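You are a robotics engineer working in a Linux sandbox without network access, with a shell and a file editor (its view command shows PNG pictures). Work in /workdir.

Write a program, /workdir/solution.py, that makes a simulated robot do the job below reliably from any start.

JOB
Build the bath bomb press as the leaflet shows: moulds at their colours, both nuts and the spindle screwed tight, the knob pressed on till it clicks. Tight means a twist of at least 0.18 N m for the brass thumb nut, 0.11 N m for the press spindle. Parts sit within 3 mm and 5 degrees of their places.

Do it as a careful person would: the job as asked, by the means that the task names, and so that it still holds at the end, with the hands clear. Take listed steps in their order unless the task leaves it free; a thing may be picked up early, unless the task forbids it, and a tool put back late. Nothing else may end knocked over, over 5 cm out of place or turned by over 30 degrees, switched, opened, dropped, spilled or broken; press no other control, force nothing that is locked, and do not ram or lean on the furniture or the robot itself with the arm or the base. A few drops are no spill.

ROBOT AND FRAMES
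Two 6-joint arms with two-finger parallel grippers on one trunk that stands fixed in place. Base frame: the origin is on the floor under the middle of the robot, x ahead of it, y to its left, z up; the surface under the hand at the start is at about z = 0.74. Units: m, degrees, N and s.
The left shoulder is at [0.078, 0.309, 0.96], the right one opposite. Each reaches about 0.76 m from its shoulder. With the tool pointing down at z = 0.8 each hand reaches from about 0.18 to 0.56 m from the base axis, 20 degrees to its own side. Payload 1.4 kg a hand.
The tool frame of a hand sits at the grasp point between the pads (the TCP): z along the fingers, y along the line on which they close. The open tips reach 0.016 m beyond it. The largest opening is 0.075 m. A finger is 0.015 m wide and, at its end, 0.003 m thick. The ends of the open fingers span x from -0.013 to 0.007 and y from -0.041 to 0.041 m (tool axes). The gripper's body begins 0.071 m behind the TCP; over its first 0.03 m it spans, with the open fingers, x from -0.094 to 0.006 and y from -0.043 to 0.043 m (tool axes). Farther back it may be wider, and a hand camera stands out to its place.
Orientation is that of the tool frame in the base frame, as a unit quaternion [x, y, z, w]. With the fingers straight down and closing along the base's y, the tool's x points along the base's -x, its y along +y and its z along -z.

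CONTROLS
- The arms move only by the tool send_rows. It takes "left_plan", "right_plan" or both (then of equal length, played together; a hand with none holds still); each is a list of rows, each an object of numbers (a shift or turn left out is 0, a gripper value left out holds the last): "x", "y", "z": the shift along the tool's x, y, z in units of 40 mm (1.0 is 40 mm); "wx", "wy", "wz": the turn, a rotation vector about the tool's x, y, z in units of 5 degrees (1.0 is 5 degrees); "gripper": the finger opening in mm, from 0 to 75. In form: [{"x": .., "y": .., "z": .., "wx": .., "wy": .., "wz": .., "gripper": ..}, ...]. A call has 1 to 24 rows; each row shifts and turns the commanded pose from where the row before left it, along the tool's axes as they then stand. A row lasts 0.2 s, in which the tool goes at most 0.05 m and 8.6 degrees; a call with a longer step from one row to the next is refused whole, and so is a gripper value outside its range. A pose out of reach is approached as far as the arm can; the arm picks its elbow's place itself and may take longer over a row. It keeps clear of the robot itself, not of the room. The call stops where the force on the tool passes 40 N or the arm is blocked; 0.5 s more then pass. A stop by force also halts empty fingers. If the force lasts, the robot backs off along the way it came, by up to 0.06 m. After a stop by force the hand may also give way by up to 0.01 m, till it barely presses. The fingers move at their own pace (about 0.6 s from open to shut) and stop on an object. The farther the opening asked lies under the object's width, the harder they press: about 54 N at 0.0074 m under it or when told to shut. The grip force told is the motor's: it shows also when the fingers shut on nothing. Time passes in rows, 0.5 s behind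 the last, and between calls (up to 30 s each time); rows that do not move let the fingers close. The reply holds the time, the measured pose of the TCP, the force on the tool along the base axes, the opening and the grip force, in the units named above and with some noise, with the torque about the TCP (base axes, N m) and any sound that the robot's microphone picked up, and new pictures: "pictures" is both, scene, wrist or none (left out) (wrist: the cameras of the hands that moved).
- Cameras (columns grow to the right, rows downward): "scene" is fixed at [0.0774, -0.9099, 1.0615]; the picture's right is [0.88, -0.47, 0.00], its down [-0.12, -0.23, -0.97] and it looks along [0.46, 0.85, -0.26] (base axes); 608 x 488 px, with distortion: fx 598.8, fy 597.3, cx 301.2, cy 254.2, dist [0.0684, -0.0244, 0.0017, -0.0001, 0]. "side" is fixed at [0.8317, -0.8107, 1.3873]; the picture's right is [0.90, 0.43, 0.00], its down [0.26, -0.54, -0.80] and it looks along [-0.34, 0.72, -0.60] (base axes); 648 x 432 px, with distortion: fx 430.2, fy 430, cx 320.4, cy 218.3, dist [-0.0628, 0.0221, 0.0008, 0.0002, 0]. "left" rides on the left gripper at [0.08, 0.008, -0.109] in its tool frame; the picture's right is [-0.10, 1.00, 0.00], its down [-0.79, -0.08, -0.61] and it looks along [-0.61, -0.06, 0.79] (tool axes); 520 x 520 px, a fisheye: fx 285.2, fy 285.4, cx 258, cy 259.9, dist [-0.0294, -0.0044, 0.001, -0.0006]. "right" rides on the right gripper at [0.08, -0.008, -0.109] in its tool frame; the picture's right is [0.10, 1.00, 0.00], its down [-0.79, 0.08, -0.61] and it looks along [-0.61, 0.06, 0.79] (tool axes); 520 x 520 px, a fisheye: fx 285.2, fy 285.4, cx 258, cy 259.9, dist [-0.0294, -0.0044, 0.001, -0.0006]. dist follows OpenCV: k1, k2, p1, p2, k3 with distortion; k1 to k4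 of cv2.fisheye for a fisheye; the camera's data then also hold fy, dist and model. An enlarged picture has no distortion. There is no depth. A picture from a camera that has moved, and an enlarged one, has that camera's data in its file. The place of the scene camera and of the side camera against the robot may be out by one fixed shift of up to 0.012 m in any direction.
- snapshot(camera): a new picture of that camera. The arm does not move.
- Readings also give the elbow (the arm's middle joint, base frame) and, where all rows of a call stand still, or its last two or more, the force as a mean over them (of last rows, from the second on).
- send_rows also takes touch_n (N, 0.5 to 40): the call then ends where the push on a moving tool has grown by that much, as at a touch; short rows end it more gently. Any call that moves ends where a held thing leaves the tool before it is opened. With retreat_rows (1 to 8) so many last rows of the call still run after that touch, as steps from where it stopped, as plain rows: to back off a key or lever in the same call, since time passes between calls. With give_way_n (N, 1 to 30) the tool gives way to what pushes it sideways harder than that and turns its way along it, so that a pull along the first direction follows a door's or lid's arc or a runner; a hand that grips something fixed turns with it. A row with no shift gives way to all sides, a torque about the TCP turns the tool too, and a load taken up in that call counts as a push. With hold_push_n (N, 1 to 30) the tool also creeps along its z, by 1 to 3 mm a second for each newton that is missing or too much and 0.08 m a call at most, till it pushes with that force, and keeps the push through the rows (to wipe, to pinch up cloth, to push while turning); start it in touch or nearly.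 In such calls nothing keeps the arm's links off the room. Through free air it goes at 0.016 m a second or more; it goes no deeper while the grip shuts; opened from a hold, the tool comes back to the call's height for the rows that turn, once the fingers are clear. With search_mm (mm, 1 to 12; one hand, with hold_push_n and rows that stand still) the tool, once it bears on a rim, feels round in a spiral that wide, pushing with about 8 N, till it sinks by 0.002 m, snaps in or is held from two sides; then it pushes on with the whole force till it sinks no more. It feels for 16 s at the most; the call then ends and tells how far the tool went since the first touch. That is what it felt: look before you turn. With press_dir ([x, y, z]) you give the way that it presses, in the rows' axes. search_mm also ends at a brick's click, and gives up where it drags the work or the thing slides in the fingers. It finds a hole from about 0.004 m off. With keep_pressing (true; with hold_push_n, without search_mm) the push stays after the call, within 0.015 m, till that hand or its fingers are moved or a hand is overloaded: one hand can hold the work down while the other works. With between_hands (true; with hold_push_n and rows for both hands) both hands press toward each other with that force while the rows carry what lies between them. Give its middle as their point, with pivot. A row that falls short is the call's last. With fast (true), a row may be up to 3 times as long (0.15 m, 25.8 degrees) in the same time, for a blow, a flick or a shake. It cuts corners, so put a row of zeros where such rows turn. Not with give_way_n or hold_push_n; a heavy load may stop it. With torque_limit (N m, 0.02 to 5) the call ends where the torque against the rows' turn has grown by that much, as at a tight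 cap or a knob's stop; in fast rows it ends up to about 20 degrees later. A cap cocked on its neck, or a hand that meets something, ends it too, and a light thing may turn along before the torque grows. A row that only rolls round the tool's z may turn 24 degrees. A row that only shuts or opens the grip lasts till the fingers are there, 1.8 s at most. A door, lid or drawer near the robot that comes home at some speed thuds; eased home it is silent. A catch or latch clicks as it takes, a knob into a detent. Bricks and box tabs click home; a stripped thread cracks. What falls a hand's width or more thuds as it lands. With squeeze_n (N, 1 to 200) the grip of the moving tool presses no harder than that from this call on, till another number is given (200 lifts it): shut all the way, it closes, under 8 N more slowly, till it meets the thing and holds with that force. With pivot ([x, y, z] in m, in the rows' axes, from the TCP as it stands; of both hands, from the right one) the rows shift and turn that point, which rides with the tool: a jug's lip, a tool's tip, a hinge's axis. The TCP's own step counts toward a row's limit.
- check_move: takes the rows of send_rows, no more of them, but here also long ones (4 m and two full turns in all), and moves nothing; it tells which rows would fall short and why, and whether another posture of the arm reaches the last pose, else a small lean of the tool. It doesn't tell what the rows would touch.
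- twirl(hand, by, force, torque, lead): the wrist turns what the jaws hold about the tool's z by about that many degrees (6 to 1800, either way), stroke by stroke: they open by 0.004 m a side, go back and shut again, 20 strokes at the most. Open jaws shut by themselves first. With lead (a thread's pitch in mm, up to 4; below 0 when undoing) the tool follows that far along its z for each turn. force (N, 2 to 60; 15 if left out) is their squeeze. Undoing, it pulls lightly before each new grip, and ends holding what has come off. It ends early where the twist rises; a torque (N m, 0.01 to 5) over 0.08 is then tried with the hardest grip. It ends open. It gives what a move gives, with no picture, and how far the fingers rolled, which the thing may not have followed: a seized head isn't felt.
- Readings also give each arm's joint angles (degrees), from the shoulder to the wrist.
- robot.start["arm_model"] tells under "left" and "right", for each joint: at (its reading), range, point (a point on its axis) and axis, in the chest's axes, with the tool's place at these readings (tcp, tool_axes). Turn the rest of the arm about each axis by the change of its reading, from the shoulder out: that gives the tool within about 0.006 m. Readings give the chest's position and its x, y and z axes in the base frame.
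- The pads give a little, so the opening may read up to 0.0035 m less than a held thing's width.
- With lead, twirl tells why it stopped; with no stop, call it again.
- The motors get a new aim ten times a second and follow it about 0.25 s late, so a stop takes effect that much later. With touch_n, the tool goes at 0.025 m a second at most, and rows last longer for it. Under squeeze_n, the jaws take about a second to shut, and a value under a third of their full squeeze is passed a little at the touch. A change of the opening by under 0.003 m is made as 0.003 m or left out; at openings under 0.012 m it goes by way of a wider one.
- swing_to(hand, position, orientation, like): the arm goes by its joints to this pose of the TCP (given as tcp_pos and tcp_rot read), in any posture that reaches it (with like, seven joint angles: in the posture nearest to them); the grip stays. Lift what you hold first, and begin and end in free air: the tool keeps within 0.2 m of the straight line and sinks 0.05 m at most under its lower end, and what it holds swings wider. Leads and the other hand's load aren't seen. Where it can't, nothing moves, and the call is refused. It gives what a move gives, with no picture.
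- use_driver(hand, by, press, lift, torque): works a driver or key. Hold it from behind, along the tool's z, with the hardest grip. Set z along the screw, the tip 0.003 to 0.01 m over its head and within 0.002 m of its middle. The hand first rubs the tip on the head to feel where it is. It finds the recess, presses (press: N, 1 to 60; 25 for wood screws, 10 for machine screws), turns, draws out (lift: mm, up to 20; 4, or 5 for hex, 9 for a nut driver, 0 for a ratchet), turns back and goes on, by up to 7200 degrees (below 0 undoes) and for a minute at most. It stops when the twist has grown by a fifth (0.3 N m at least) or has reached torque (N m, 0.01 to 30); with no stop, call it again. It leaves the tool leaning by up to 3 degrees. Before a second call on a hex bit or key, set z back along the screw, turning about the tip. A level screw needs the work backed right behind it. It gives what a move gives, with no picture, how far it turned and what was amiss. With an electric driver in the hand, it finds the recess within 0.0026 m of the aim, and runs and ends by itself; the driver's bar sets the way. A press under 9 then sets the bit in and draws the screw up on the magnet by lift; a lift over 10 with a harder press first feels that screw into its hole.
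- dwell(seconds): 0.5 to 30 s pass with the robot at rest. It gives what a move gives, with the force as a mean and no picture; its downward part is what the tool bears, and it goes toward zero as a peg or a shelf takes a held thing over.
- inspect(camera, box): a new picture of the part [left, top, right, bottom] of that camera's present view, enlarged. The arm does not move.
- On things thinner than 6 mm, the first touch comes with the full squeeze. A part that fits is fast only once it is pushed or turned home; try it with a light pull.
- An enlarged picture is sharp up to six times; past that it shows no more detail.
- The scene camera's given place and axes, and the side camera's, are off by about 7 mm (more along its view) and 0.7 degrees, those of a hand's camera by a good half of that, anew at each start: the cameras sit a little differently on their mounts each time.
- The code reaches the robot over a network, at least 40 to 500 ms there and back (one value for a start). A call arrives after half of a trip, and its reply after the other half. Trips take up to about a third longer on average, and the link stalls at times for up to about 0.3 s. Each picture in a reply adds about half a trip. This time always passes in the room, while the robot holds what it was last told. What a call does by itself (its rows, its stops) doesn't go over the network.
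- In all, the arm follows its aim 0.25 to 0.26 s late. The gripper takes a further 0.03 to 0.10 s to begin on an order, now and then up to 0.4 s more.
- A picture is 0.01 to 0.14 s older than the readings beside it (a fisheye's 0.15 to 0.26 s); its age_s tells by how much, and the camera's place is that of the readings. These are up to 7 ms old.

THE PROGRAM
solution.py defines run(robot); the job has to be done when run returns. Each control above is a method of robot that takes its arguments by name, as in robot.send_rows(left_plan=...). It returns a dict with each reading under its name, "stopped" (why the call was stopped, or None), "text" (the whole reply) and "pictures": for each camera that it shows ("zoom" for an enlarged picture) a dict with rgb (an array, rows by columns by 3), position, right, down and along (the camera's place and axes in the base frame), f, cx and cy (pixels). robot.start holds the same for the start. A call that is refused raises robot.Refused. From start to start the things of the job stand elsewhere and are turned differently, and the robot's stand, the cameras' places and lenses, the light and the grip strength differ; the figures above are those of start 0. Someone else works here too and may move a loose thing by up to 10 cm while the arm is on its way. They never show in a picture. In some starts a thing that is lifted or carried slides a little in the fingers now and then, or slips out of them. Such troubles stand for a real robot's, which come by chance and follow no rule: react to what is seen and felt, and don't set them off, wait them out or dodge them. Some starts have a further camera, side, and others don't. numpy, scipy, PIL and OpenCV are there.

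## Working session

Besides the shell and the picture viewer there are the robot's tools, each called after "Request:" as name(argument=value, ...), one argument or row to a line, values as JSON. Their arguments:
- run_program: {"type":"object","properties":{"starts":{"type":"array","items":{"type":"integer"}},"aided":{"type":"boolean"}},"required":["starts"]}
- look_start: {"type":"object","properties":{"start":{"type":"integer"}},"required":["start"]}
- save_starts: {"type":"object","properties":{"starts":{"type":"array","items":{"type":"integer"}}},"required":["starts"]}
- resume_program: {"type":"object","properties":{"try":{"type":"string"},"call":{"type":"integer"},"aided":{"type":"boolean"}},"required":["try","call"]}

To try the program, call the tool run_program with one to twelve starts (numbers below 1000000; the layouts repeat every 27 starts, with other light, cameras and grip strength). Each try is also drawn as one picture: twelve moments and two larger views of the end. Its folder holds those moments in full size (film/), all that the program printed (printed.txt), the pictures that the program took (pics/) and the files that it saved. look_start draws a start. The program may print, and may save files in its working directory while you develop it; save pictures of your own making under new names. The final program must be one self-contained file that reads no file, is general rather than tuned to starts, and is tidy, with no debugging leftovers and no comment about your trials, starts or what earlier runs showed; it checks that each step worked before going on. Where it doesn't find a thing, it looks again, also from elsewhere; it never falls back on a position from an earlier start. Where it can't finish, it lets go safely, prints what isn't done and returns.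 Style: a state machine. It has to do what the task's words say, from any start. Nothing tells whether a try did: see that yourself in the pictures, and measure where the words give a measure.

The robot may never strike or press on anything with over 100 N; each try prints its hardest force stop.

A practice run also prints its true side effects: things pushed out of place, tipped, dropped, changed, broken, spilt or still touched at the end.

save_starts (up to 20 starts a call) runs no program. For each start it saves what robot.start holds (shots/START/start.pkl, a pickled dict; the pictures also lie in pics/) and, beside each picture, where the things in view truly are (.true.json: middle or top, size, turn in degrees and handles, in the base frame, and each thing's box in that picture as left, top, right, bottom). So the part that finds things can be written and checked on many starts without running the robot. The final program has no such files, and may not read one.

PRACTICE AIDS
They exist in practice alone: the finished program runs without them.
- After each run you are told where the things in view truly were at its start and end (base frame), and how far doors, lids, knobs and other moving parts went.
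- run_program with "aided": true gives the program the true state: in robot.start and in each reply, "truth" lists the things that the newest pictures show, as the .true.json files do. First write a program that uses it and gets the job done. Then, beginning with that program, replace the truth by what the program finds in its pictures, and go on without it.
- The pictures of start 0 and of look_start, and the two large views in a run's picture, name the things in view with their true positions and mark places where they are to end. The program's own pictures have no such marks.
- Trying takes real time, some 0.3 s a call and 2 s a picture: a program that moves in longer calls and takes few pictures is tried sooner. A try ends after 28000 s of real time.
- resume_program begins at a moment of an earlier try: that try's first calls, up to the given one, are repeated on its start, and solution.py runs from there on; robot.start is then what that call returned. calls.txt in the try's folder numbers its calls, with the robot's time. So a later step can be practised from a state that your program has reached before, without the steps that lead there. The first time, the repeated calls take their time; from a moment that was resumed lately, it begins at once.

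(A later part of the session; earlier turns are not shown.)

View /workdir/v/a.png

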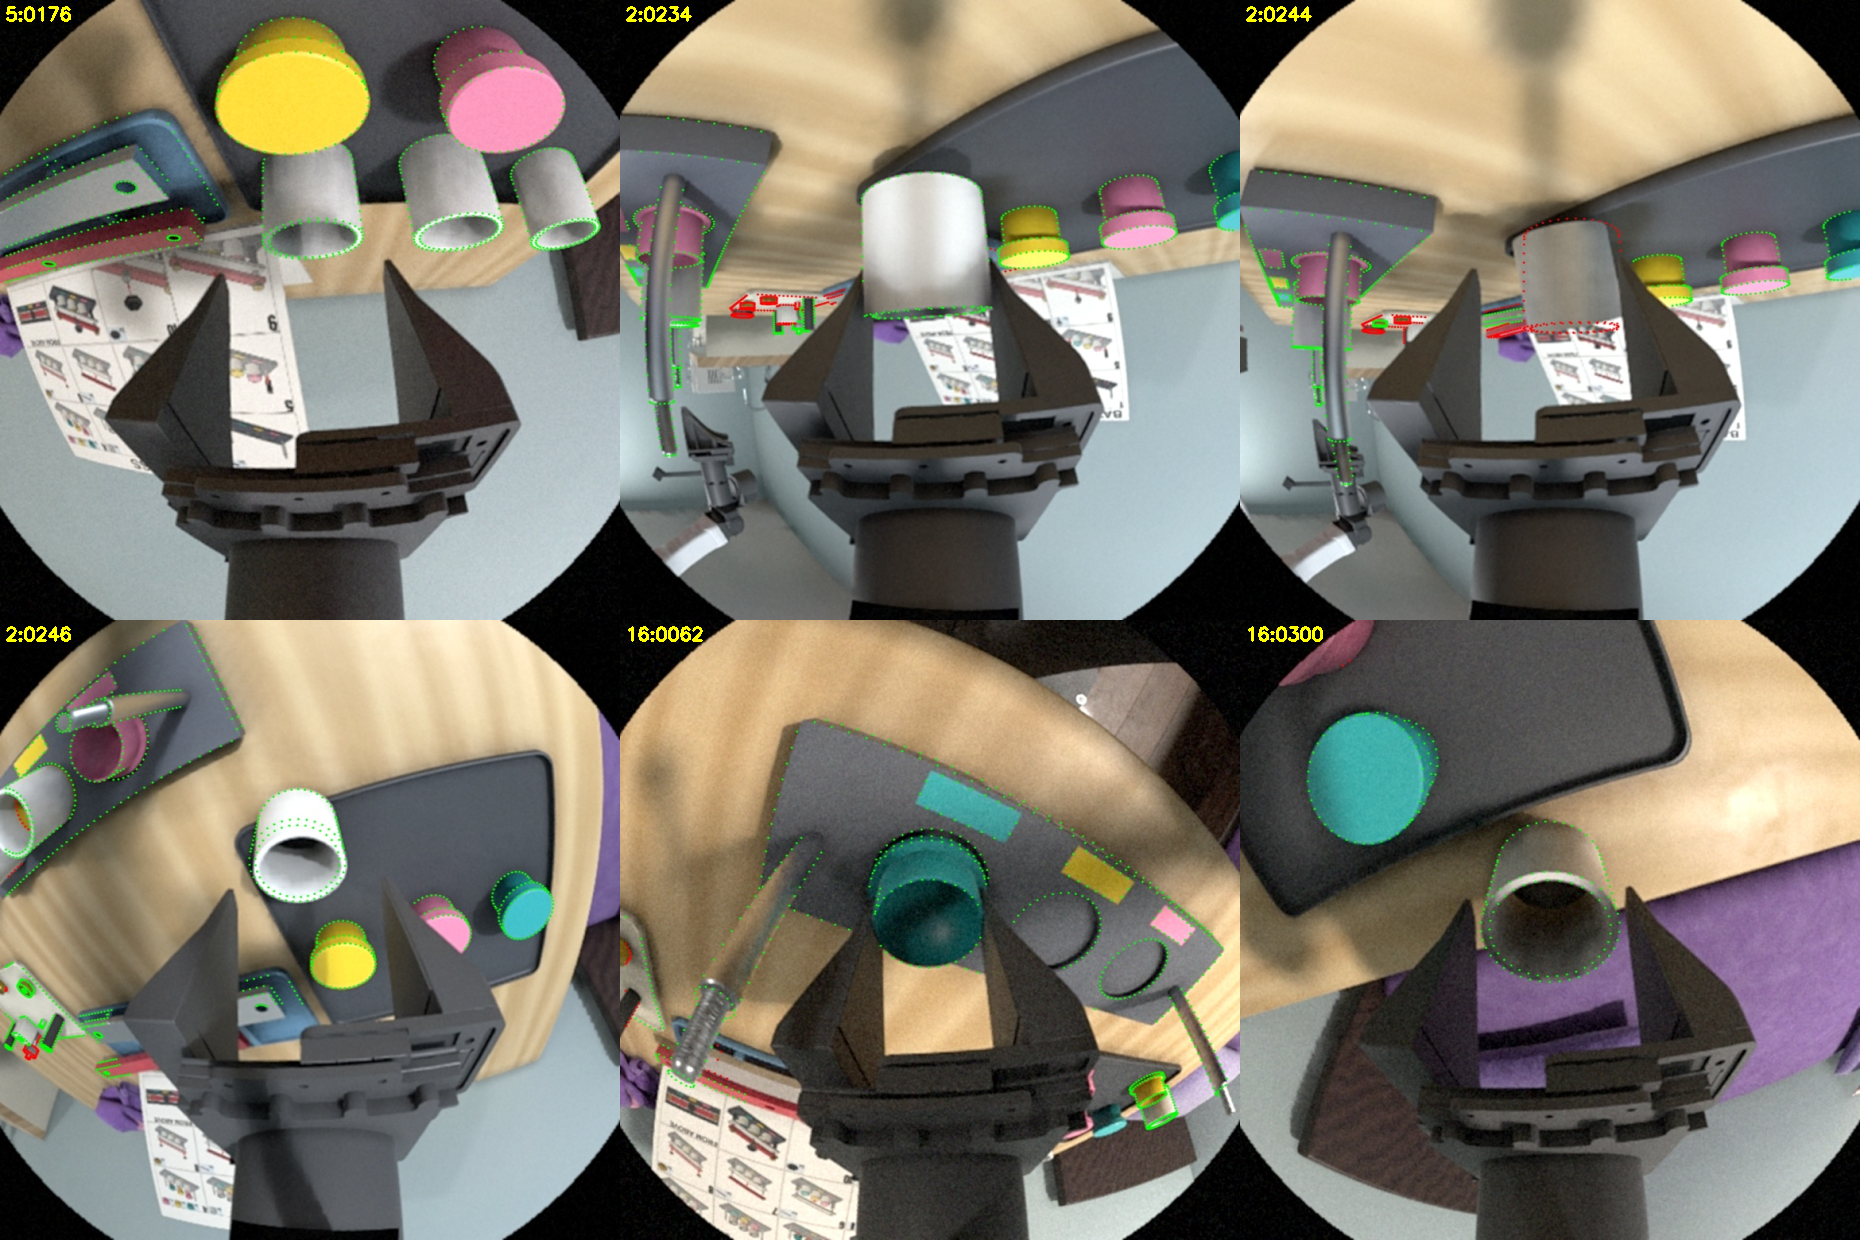

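```bash
cd /workdir; ls; wc -l src/*.py dev.py tools.py; cat build.sh; cat src/p0_head.py src/p1_geo.py src/p2_view.py
```

```text
build.sh
cal0.pkl
cal13.pkl
calib.py
dims.py
e6.py
e7.py
ed.py
exp_head.py
fake.py
fing.py
kin.py
lib.py
mont.py
old
ov.py
pics
runs
shapes0.py
shots
solution.py
src
start0
t2.py
t3.py
t4.py
t5.py
t6.py
t7.py
t8.py
t9.py
tools.py
truth.py
v
vis.py
   73 src/dev.py
   18 src/p0_head.py
   70 src/p1_geo.py
  165 src/p2_parts.py
  107 src/p2_shape.py
  104 src/p2_view.py
  124 src/p3_arm.py
  353 src/p4_world.py
  126 src/p5_plan.py
  125 src/p6_rig.py
  250 src/p7_job.py
   60 tools.py
 1575 total
#!/bin/bash
# usage: build.sh [STOP_AT] [RESUME]
cd /workdir; cat src/p0_head.py src/p1_geo.py src/p2_view.py src/p2_shape.py src/p2_parts.py src/p3_arm.py src/p4_world.py src/p[5-9]*.py src/dev.py > lib.py
echo "STOP_AT, RESUME = '$1', '$2'" >> lib.py
"""Builds the bath bomb press with two arms, guided by the hand cameras.

One Kalman filter holds the errors of both arms and the poses of all things; it is fed by
fitting the things' outlines to the pictures. A state machine takes the leaflet's steps in
order, checks each one and repeats what has failed. Lengths are metres, angles radians.
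"""
import itertools
from dataclasses import dataclass
from functools import cached_property, lru_cache

import cv2
import numpy as np
from scipy.spatial import ConvexHull
from scipy.spatial.transform import Rotation

MM = 0.001
DEG = np.pi / 180
X, Y, Z = np.eye(3)


# ---------------------------------------------------------------- poses

def norm(v):
    return np.sqrt(np.square(v).sum(-1))


def unit(v):
    return v / np.maximum(norm(v), 1e-12)[..., None]


def skew(v):
    return np.array([[0, -v[2], v[1]], [v[2], 0, -v[0]], [-v[1], v[0], 0]])


def turn(vector):
    angle, k = norm(vector) + 1e-12, skew(vector)
    return np.eye(3) + np.sin(angle) / angle * k + (1 - np.cos(angle)) / angle ** 2 * k @ k


def pose(rotation=np.eye(3), position=(0, 0, 0)):
    result = np.eye(4)
    result[:3, :3], result[:3, 3] = rotation, position
    return result


def shift(vector):
    return pose(position=vector)


def inverse(t):
    return pose(t[:3, :3].T, -t[:3, :3].T @ t[:3, 3])


def carry(t, points):
    return points @ t[:3, :3].T + t[:3, 3]


def from_twist(twist):
    return pose(turn(twist[3:]), twist[:3])


def to_twist(t):
    return np.concatenate([t[:3, 3], Rotation.from_matrix(t[:3, :3]).as_rotvec()])


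def adjoint(t):
    result = np.zeros((6, 6))
    result[:3, :3] = result[3:, 3:] = t[:3, :3]
    result[:3, 3:] = skew(t[:3, 3]) @ t[:3, :3]
    return result


def spread(millimetres, degrees):
    """Standard deviations of a twist."""
    return np.concatenate([np.ones(3) * millimetres * MM, np.ones(3) * degrees * DEG])


def wrap(angle, period=2 * np.pi):
    return (angle + period / 2) % period - period / 2


def bearing(vector):
    return np.arctan2(vector[1], vector[0])


def aimed(heading, tilt=0.0, lean=0.0):
    """Tool axes, fingers down: the camera looks along heading, tilt swings the tips that way."""
    return turn(heading * Z) @ turn(lean * X) @ turn(-tilt * Y) @ np.diag([-1.0, 1.0, -1.0])


# ---------------------------------------------------------------- pictures

GAMMA = 2.2
# Against the grey gripper: log red/green, log blue/green, their spreads, least and most log brightness.
PALETTE = {'pink': (0.61, 0.24, 0.12, 0.05, -9, 9), 'yellow': (0.17, -1.45, 0.06, 0.35, -9, 9),
           'teal': (-1.15, 0.02, 0.3, 0.06, -9, 9), 'red': (0.89, 0.08, 0.12, 0.05, -9, 9),
           'brass': (0.19, -1.0, 0.07, 0.22, -9, 9), 'blue': (-0.33, 0.19, 0.08, 0.05, -9, 9),
           'white': (0.0, -0.02, 0.04, 0.05, 0.55, 9), 'cream': (0.01, -0.1, 0.03, 0.03, 0.4, 9),
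           'black': (-0.02, -0.02, 0.07, 0.09, -9, 0.7), 'steel': (-0.06, 0.01, 0.045, 0.04, 0.2, 9)}
COLOURS = list(PALETTE)


class View:
    """A hand camera's picture, plain or enlarged, with its lens."""

    def __init__(self, picture):
        self.rgb = picture['rgb']
        self.size = np.array(self.rgb.shape[1::-1])
        self.focal = np.array([picture['f'], picture.get('fy', picture['f'])])
        self.centre = np.array([picture['cx'], picture['cy']])
        self.fisheye = picture['dist'] if picture.get('model') == 'fisheye' else None
        self.light = cv2.GaussianBlur((self.rgb.astype('float32') + 6) ** GAMMA, (0, 0), 0.7)
        self.charts = {}

    def project(self, points):
        if self.fisheye is None:
            return points[..., :2] / np.maximum(points[..., 2:], 1e-4) * self.focal + self.centre
        out = norm(points[..., :2]) + 1e-9
        angle = np.arctan2(out, points[..., 2])
        bent = angle * np.polyval([*self.fisheye[::-1], 1], np.minimum(angle ** 2, 2))
        return points[..., :2] * (bent / out)[..., None] * self.focal + self.centre

    def inside(self, pixels, margin=4):
        framed = ((pixels > margin) & (pixels < self.size - 1 - margin)).all(-1)
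        return framed if self.fisheye is None else framed & (norm(pixels - self.centre) < self.focal[0] - margin)

    def sample(self, image, pixels):
        flat = pixels.astype('float32').reshape(len(pixels), -1, 2)
        found = cv2.remap(image, flat[..., 0], flat[..., 1], cv2.INTER_LINEAR, borderMode=cv2.BORDER_REPLICATE)
        return found.reshape(pixels.shape[:-1] + (-1,))

    def trace(self, placed, edges):
        """Pixels and normals of edge points, and how a twist of the thing moves them along the normals."""
        points = edges[:, :3]
        pixels = self.project(carry(placed, points))
        moves = np.array([self.project(carry(placed, points + 1e-5 * axis)) - pixels for axis in np.eye(3)]) / 1e-5
        normals = unit(np.einsum('anb,na->nb', moves, edges[:, 3:]))[:, ::-1] * (-1, 1)
        slope = np.einsum('anb,nb->na', moves, normals)
        return pixels, normals, np.hstack([slope, np.cross(points, slope)])

    def nearest_edges(self, pixels, normals, reach):
        """How far along each normal the picture has an edge, and how strong that is."""
        steps = np.arange(-reach - 1.5, reach + 1.51, 0.5)
        beside = np.array([-1.5, 0, 1.5])[:, None] * (normals[:, None, None, ::-1] * (-1, 1))
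        profile = self.sample(self.light, pixels[:, None, None] + steps[:, None, None] * normals[:, None, None] + beside).mean(2)
        rise = norm((profile[:, 4:] - profile[:, :-4]) * profile.mean(1, keepdims=True) ** (0.5 / GAMMA - 1)) / (4 * GAMMA)
        steps, middle = steps[3:-3], rise[:, 1:-1]
        peaks = (middle >= rise[:, :-2]) & (middle > rise[:, 2:]) & (middle > 0.25 * middle.max(1, keepdims=True))
        merit = peaks * np.sqrt(middle) * np.exp(-0.5 * (steps / (0.7 * reach + 0.5)) ** 2)
        best = merit.argmax(1)
        before, top, after = (rise[np.arange(len(best)), best + k] for k in range(3))
        offsets = steps[best] + np.clip(0.25 * (before - after) / np.minimum(before - 2 * top + after, -1e-6), -0.5, 0.5)
        return offsets, top * peaks.any(1)

    def chart(self, blur):
        """Eight maps of edges by direction, then one map for each colour."""
        if blur not in self.charts:
            if not self.charts:
                self.charts[0] = np.concatenate([edge_maps(self.light), colour_maps(self.light)])
            self.charts[blur] = np.array([cv2.GaussianBlur(layer, (0, 0), blur) for layer in self.charts[0]])
            self.charts[blur][:8] *= np.sqrt(max(blur, 1))
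        return self.charts[blur]

    def rate(self, placed, moves, edges, spots, colours, blur):
        """How well the picture shows a thing after each of these twists."""
        normals = self.trace(placed, edges)[1]
        layers = np.concatenate([np.round(np.arctan2(normals[:, 1], normals[:, 0]) * 8 / np.pi).astype(int) % 8, 8 + colours])
        points, chart, rates = np.vstack([edges[:, :3], spots]).astype('float32'), self.chart(blur), []
        for batch in np.array_split(moves, 1 + len(moves) // 1000):
            turned = placed[:3, :3] @ Rotation.from_rotvec(batch[:, 3:]).as_matrix()
            pixels = self.project(points @ turned.transpose(0, 2, 1) + carry(placed, batch[:, None, :3]))
            pixels = np.clip(pixels + 0.5, 0, self.size - 1).astype(int)
            found = chart[layers, pixels[..., 1], pixels[..., 0]]
            rates.append(found[:, :len(edges)].mean(1) * (0.2 + (found[:, len(edges):].mean(1) if len(spots) else 0.8)))
        return np.concatenate(rates)


def edge_maps(light):
    level = light ** (0.5 / GAMMA)
    across, down = cv2.Sobel(level, cv2.CV_32F, 1, 0) / 8, cv2.Sobel(level, cv2.CV_32F, 0, 1) / 8
    rises = np.array([norm(across * np.cos(a) + down * np.sin(a)) for a in np.arange(8) * np.pi / 8], 'float32')
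    rises = np.maximum(rises - np.roll(rises, 4, 0), 0)
    return rises / (rises + 0.4)


def colour_maps(light):
    logs = np.log(light) / GAMMA
    logs -= np.median(logs[395:500:3, 200:330:3], axis=(0, 1))
    red, blue, level = logs[..., 0] - logs[..., 1], logs[..., 2] - logs[..., 1], logs.mean(2)
    return np.array([np.clip(0.5 + 3 * np.minimum(level - least, most - level), 0, 1)
                     / (1 + ((((red - r) / dr) ** 2 + ((blue - b) / db) ** 2) / 7) ** 2)
                     for r, b, dr, db, least, most in PALETTE.values()])wc: dev.py: No such file or directory
```

```bash
cd /workdir; cat src/p2_shape.py src/p2_parts.py
```

```text
# ---------------------------------------------------------------- shapes

class Shape:
    """A thing's edges, coloured spots and solids in its own frame, given in millimetres."""

    def __init__(self, mass=0.0, round=False, reversible=False):
        self.mass, self.round, self.reversible = mass, round, reversible
        self.edges = np.zeros((0, 6))
        self.spots = np.zeros((0, 3))
        self.colours = np.zeros(0, int)
        self.sides, self.tubes, self.hulls = [], [], []
        self.cloud = np.zeros((0, 3))

    def line(self, *corners, spacing=8):
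        for a, b in itertools.pairwise(np.array(corners, float)):
            count = max(2, int(norm(b - a) / spacing + 0.5))
            points = a + (b - a) * ((np.arange(count) + 0.8) / (count + 0.6))[:, None]
            self.edges = np.vstack([self.edges, np.hstack([points * MM, np.tile(unit(b - a), (count, 1))])])

    def rectangle(self, x0, x1, y0, y1, z, spacing=8):
        self.line((x0, y0, z), (x1, y0, z), (x1, y1, z), (x0, y1, z), (x0, y0, z), spacing=spacing)

    def ring(self, radius, z, x=0, y=0):
        points = circle(radius, z, x, y, int(12 + radius))
        along = unit(np.roll(points, -1, 0) - np.roll(points, 1, 0))
        self.edges = np.vstack([self.edges, np.hstack([points * MM, along])])

    def paint(self, colour, points):
        self.spots = np.vstack([self.spots, np.array(points) * MM])
        self.colours = np.append(self.colours, [COLOURS.index(colour)] * len(points))

    def hull(self, corners):
        hull = ConvexHull(np.array(corners, float) * MM)
        self.hulls.append(np.unique(hull.equations.round(6), axis=0))
        for face, others in enumerate(hull.neighbors):
            for k, other in enumerate(others):
                if other > face and hull.equations[face, :3] @ hull.equations[other, :3] < 0.98:
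                    a, b = hull.points[np.delete(hull.simplices[face], k)]
                    self.cloud = np.vstack([self.cloud, np.linspace(a, b, 2 + int(norm(b - a) / (12 * MM)))])

    def box(self, x0, x1, y0, y1, z0, z1, outlined=True):
        self.hull(list(itertools.product((x0, x1), (y0, y1), (z0, z1))))
        for z in (z0, z1) * outlined:
            self.rectangle(x0, x1, y0, y1, z)

    def tube(self, radius, z0, z1, x=0, y=0, bore=0, outlined=True):
        self.tubes.append(np.array([x, y, bore, radius, z0, z1]) * MM)
        rings = [circle(radius, z, x, y, 6 + int(radius / 3)) for z in np.linspace(z0, z1, 2 + int((z1 - z0) / 15))]
        self.cloud = np.vstack([self.cloud, np.vstack(rings) * MM])
        if outlined:
            self.sides.append(self.tubes[-1])

    @cached_property
    def middle(self):
        return (self.cloud.min(0) + self.cloud.max(0)) / 2

    @cached_property
    def radius(self):
        return norm(self.cloud - self.middle).max()

    def outline(self, eye):
        """Points on the edges, with the edges' directions, and on the flanks as seen from eye."""
        found = [self.edges]
        for x, y, _, radius, z0, z1 in self.sides:
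            count = 2 + int((z1 - z0) / (7 * MM))
            heights = z0 + (z1 - z0) * (np.arange(count) + 0.8) / (count + 0.6)
            half = np.arccos(min(radius / norm(eye[:2] - (x, y)), 1))
            for angle in bearing(eye[:2] - (x, y)) + np.array([-half, half]):
                found.append([[x + radius * np.cos(angle), y + radius * np.sin(angle), z, 0, 0, 1] for z in heights])
        return np.vstack(found)

    def hides(self, points, eye, grow):
        """Which points the solids, grown by so much, hide from eye."""
        rays, hidden = eye - points + 1e-9, np.zeros(len(points), bool)
        for planes in self.hulls:
            slope = rays @ planes[:, :3].T
            cut = (grow - planes[:, 3] - points @ planes[:, :3].T) / slope
            hidden |= np.where(slope > 0, cut, 1).min(1, initial=1) > np.where(slope < 0, cut, 0).max(1, initial=0)
        flat = np.square(rays[:, :2]).sum(1)
        for x, y, bore, radius, z0, z1 in self.tubes:
            ends = np.sort((np.array([z0 - grow, z1 + grow]) - points[:, 2:]) / rays[:, 2:])
            out = points[:, :2] - (x, y)
            nearest = -(out * rays[:, :2]).sum(1) / flat
            passing = np.square(out).sum(1) - nearest ** 2 * flat
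            outer, inner = (np.sqrt(np.maximum(r * r - passing, 0) / flat) for r in (radius + grow, max(bore - grow, 0)))
            enter = np.maximum(np.maximum(ends[:, 0], 0), nearest - outer)
            leave = np.minimum(np.minimum(ends[:, 1], 1), nearest + outer)
            hidden |= (leave > enter) & ((enter < nearest - inner) | (leave > nearest + inner))
        return hidden

    def gap(self, points):
        """The points' distances from the solids; negative inside."""
        gaps = [(points @ planes[:, :3].T + planes[:, 3]).max(1) for planes in self.hulls]
        for x, y, _, radius, z0, z1 in self.tubes:
            gaps.append(np.maximum(norm(points[:, :2] - (x, y)) - radius, abs(points[:, 2] - (z0 + z1) / 2) - (z1 - z0) / 2))
        return np.min(gaps, 0)


def circle(radius, z, x=0, y=0, count=12):
    angles = (np.arange(count) + 0.5) * 2 * np.pi / count
    return np.column_stack([x + radius * np.cos(angles), y + radius * np.sin(angles), np.full(count, z)])


def grid(*axes):
    return np.array(list(itertools.product(*axes)), float)


# ---------------------------------------------------------------- the kit

TABLE = 0.740
POCKETS = {'pink': 78, 'yellow': 0, 'teal': -78}
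POST = 137.0
DIM = dict(th=17.7, xo=5.5, pr=28.3, r1=5.9, r2=3.9, h1=97.4, h2=120, lx=-42.3, lw=8, ll=22,
           Lr=21.9, Lf=5, Lo=27, Lh=30, Ur=21.9, Uf=9.5, Uo=27, Uh=35.3, So=27.4, Si=23.9, Sh=52,
           To=10.5, Ti=6.6, Th=63, Nr=14.5, Nz=5.3, Nt=15, Nq=14.2, Nh=4.2, Nb=9, Ph=6.7, Hh=4.6, Hc=6.3, py=137.0,
           Kr=27.9, Kv=24.2, Kz=10.5, Kt=24, Kq=1.7, Kb=12, Xr=4.6, Xa=23, Xb=35, Xc=51, Xd=61, XR=14, Xs=4,
           Cx=85.5, Cy=110.5, Ch=9.5, Qx=40, Qy=-65, Qw=18, Qh=43.5, Gx=40, Gy=70, Gr=4, Gh=19, Bx=60, By=172, Bh=13, Ry=90, Cw=4, Bw=4, Mx=135, My=135, Mh=10, Mw=4)


def base_shape(th, xo, pr, r1, r2, h1, h2, lx, lw, ll, py, **_):
    shape = Shape(0.35)
    shape.box(-48 - xo, 48 - xo, -160, 160, -th, 0)
    for colour, y in POCKETS.items():
        shape.ring(pr, 0, y=y)
        shape.rectangle(lx - lw, lx + lw, y - ll, y + ll, 0)
        shape.paint(colour, grid((lx - 4, lx + 4), (y - 15, y - 5, y + 5, y + 15), [0]))
    for y in (-py, py):
        shape.tube(r1, 0, h1, y=y)
        shape.tube(r2, h1, h2, y=y)
        shape.ring(r1, h1, y=y)
        shape.ring(r2 - 0.5, h2, y=y)
    return shape


def lower_shape(colour, Lr, Lf, Lo, Lh, **_):
    shape = Shape(0.04, round=True)
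    shape.tube(Lo, 0, Lf, outlined=False)
    shape.tube(Lr, Lf, Lh)
    for radius, z in (Lo, 0), (Lo, Lf), (Lr, Lh):
        shape.ring(radius, z)
    shape.paint(colour, np.vstack([circle(16, Lh), circle(Lr + 2, Lf)]))
    return shape


def upper_shape(colour, Ur, Uf, Uo, Uh, **_):
    shape = Shape(0.05, round=True)
    shape.tube(Ur, 0, Uh - Uf)
    shape.tube(Uo, Uh - Uf, Uh)
    for radius, z in (Ur, 0), (Uo, Uh - Uf), (Uo, Uh):
        shape.ring(radius, z)
    shape.paint(colour, np.vstack([circle(23, Uh), circle(Ur + 1, 10)]))
    return shape


def pipe_shape(colour, radius, bore, height):
    shape = Shape(0.03, round=True, reversible=True)
    shape.tube(radius, 0, height, bore=bore)
    for r, z in (radius, 0), (radius, height), (bore, height):
        shape.ring(r, z)
    shape.paint(colour, np.vstack([circle((radius + bore) / 2, height), circle(radius + 0.1, 0.4 * height), circle(radius + 0.1, 0.8 * height)]))
    return shape


def nut_shape(Nr, Nz, Nt, Nq, Nh, Nb, **_):
    shape = Shape(0.06, round=True)
    shape.tube(Nb, 0, Nz, outlined=False)
    shape.tube(Nr, Nz, Nt - 1)
    shape.tube(Nq, Nt - 1, Nt, outlined=False)
    for radius, z in (Nr, Nz), (Nq, Nt), (Nh, Nt):
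        shape.ring(radius, z)
    shape.paint('brass', circle(10, Nt))
    return shape


def slab_shape(colour, half, height, holes):
    shape = Shape(0.36, reversible=True)
    shape.box(-half, half, -155, 155, 0, height)
    for y, radius in holes:
        shape.ring(radius, height, y=y)
    shape.paint(colour, grid((-0.6 * half, 0.6 * half), (-149, -110, -70, -25, 25, 70, 110, 149), [height]))
    return shape


def spindle_shape(Xr, Xa, Xb, Xc, Xd, XR, Xs, **_):
    shape = Shape(0.1, round=True)
    shape.tube(Xr, 0, Xa)
    shape.tube(Xr + 1, Xa, Xb, outlined=False)
    shape.tube(XR, Xb, Xc)
    shape.tube(Xs, Xc, Xd)
    for radius, z in (Xr, 0), (XR, Xb), (XR, Xc), (Xs, Xd):
        shape.ring(radius, z)
    shape.paint('steel', circle(9, Xc))
    return shape


def knob_shape(Kr, Kv, Kz, Kt, Kq, Kb, **_):
    shape = Shape(0.03, round=True)
    shape.tube(Kb, 0, Kz, outlined=False)
    shape.tube(Kv - 0.5, Kz, Kt, outlined=False)
    angles = np.linspace(0, 2 * np.pi, 25)
    radius = (Kr + Kv) / 2 + (Kr - Kv) / 2 * np.cos(6 * angles)
    for inset, z in (0, Kz), (0, Kt - Kq), (Kq, Kt):
        shape.line(*np.column_stack([(radius - inset) * np.cos(angles), (radius - inset) * np.sin(angles), 0 * angles + z]))
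    shape.paint('black', circle(17, Kt))
    return shape


def tray_shape(colour, x, y, height, wall=4):
    shape = Shape()
    shape.box(-x, x, -y, y, 0, 3.5, outlined=False)
    for side in (1, -1):
        shape.box(side * x, side * (x - wall), -y, y, 0, height - 1, outlined=False)
        shape.box(-x, x, side * y, side * (y - wall), 0, height - 1, outlined=False)
        for inset, z in (0, 0.3), (0, height - 1), (wall, height - 1):
            shape.line((side * (x - inset), 14 - y, z), (side * (x - inset), y - 14, z), spacing=14)
            shape.line((14 - x, side * (y - inset), z), (x - 14, side * (y - inset), z), spacing=14)
    shape.paint(colour, grid(np.linspace(10 - x, x - 10, 4), np.linspace(10 - y, y - 10, 6), [4]))
    return shape


def cream_tray_shape(Cx, Cy, Ch, Qx, Qy, Qw, Qh, Gx, Gy, Gr, Gh, **_):
    shape = tray_shape('cream', Cx, Cy, Ch, _['Cw'])
    shape.box(Qx - Qw, Qx + Qw, Qy - Qw, Qy + Qw, 4, Qh)
    shape.ring(6.5, Qh, Qx, Qy)
    for y in (Gy, Gy - 60):
        shape.tube(Gr, 4, Gh, Gx, y)
        shape.ring(Gr, Gh, Gx, y)
    return shape


def blue_tray_shape(Bx, By, Bh, Ry, **_):
    shape = tray_shape('blue', Bx, By, Bh, _['Bw'])
    for y in (-Ry, Ry):
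        shape.box(4 - Bx, Bx - 4, y - 4, y + 4, 4, 15.5, outlined=False)
        shape.rectangle(4 - Bx, Bx - 4, y - 4, y + 4, 16)
    return shape


@lru_cache(200)
def hand_shape(opening, with_camera=True):
    shape = Shape()
    for side in (1, -1):
        def finger(*corners):
            return (np.array(corners) + (0, opening / MM / 2, 0)) * (1, side, 1)
        shape.line(*finger((7.06, 2.62, 14.82), (7.07, 7.39, -12.33), (7.2, 20.79, -44.88)), spacing=3)
        shape.line(*finger((6.02, 0.02, 15.44), (-6.44, -0.42, 13.21), (-53.08, 1.99, -40.99)), spacing=6)
        waist = [(7, 0, -12), (7, 7.4, -12), (-29, 0, -12), (-29, 7.4, -12)]
        shape.hull(finger(*grid((7, -7), (0, 3), [15.5]), *waist))
        shape.hull(finger(*grid((7, -60), (0, 21), [-45]), *grid((7, -80), (0, 26), [-60]), *waist))
    shape.box(-94, 7, -63, 63, -71, -58, outlined=False)
    shape.box(-94, 7, -46, 46, -105, -71, outlined=False)
    shape.tube(36, -240, -105, x=-44, outlined=False)
    if with_camera:
        shape.box(69, 107, -23, 23, -139, -100, outlined=False)
        shape.box(-15, 69, -14, 14, -127, -113, outlined=False)
    return shape


def kit(d=DIM):
    shapes = {'black tray': tray_shape('black', d['Mx'], d['My'], d['Mh'], d['Mw']), 'cream tray': cream_tray_shape(**d), 'blue tray': blue_tray_shape(**d), 'base': base_shape(**d), 'spindle': spindle_shape(**d), 'knob': knob_shape(**d), 'nut': nut_shape(**d),
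              'sleeve': pipe_shape('white', d['So'], d['Si'], d['Sh']), 'tube': pipe_shape('black', d['To'], d['Ti'], d['Th']),
              'plate': slab_shape('steel', 22, 10, [(-d['py'], d['Ph']), (d['py'], d['Ph'])]),
              'bar': slab_shape('red', 15, 14, [(-d['py'], d['Hh']), (0, d['Hc']), (d['py'], d['Hh'])])}
    for colour in POCKETS:
        shapes[colour + ' lower mould'] = lower_shape(colour, **d)
        shapes[colour + ' upper mould'] = upper_shape(colour, **d)
    return shapes


SHAPES = kit()
```

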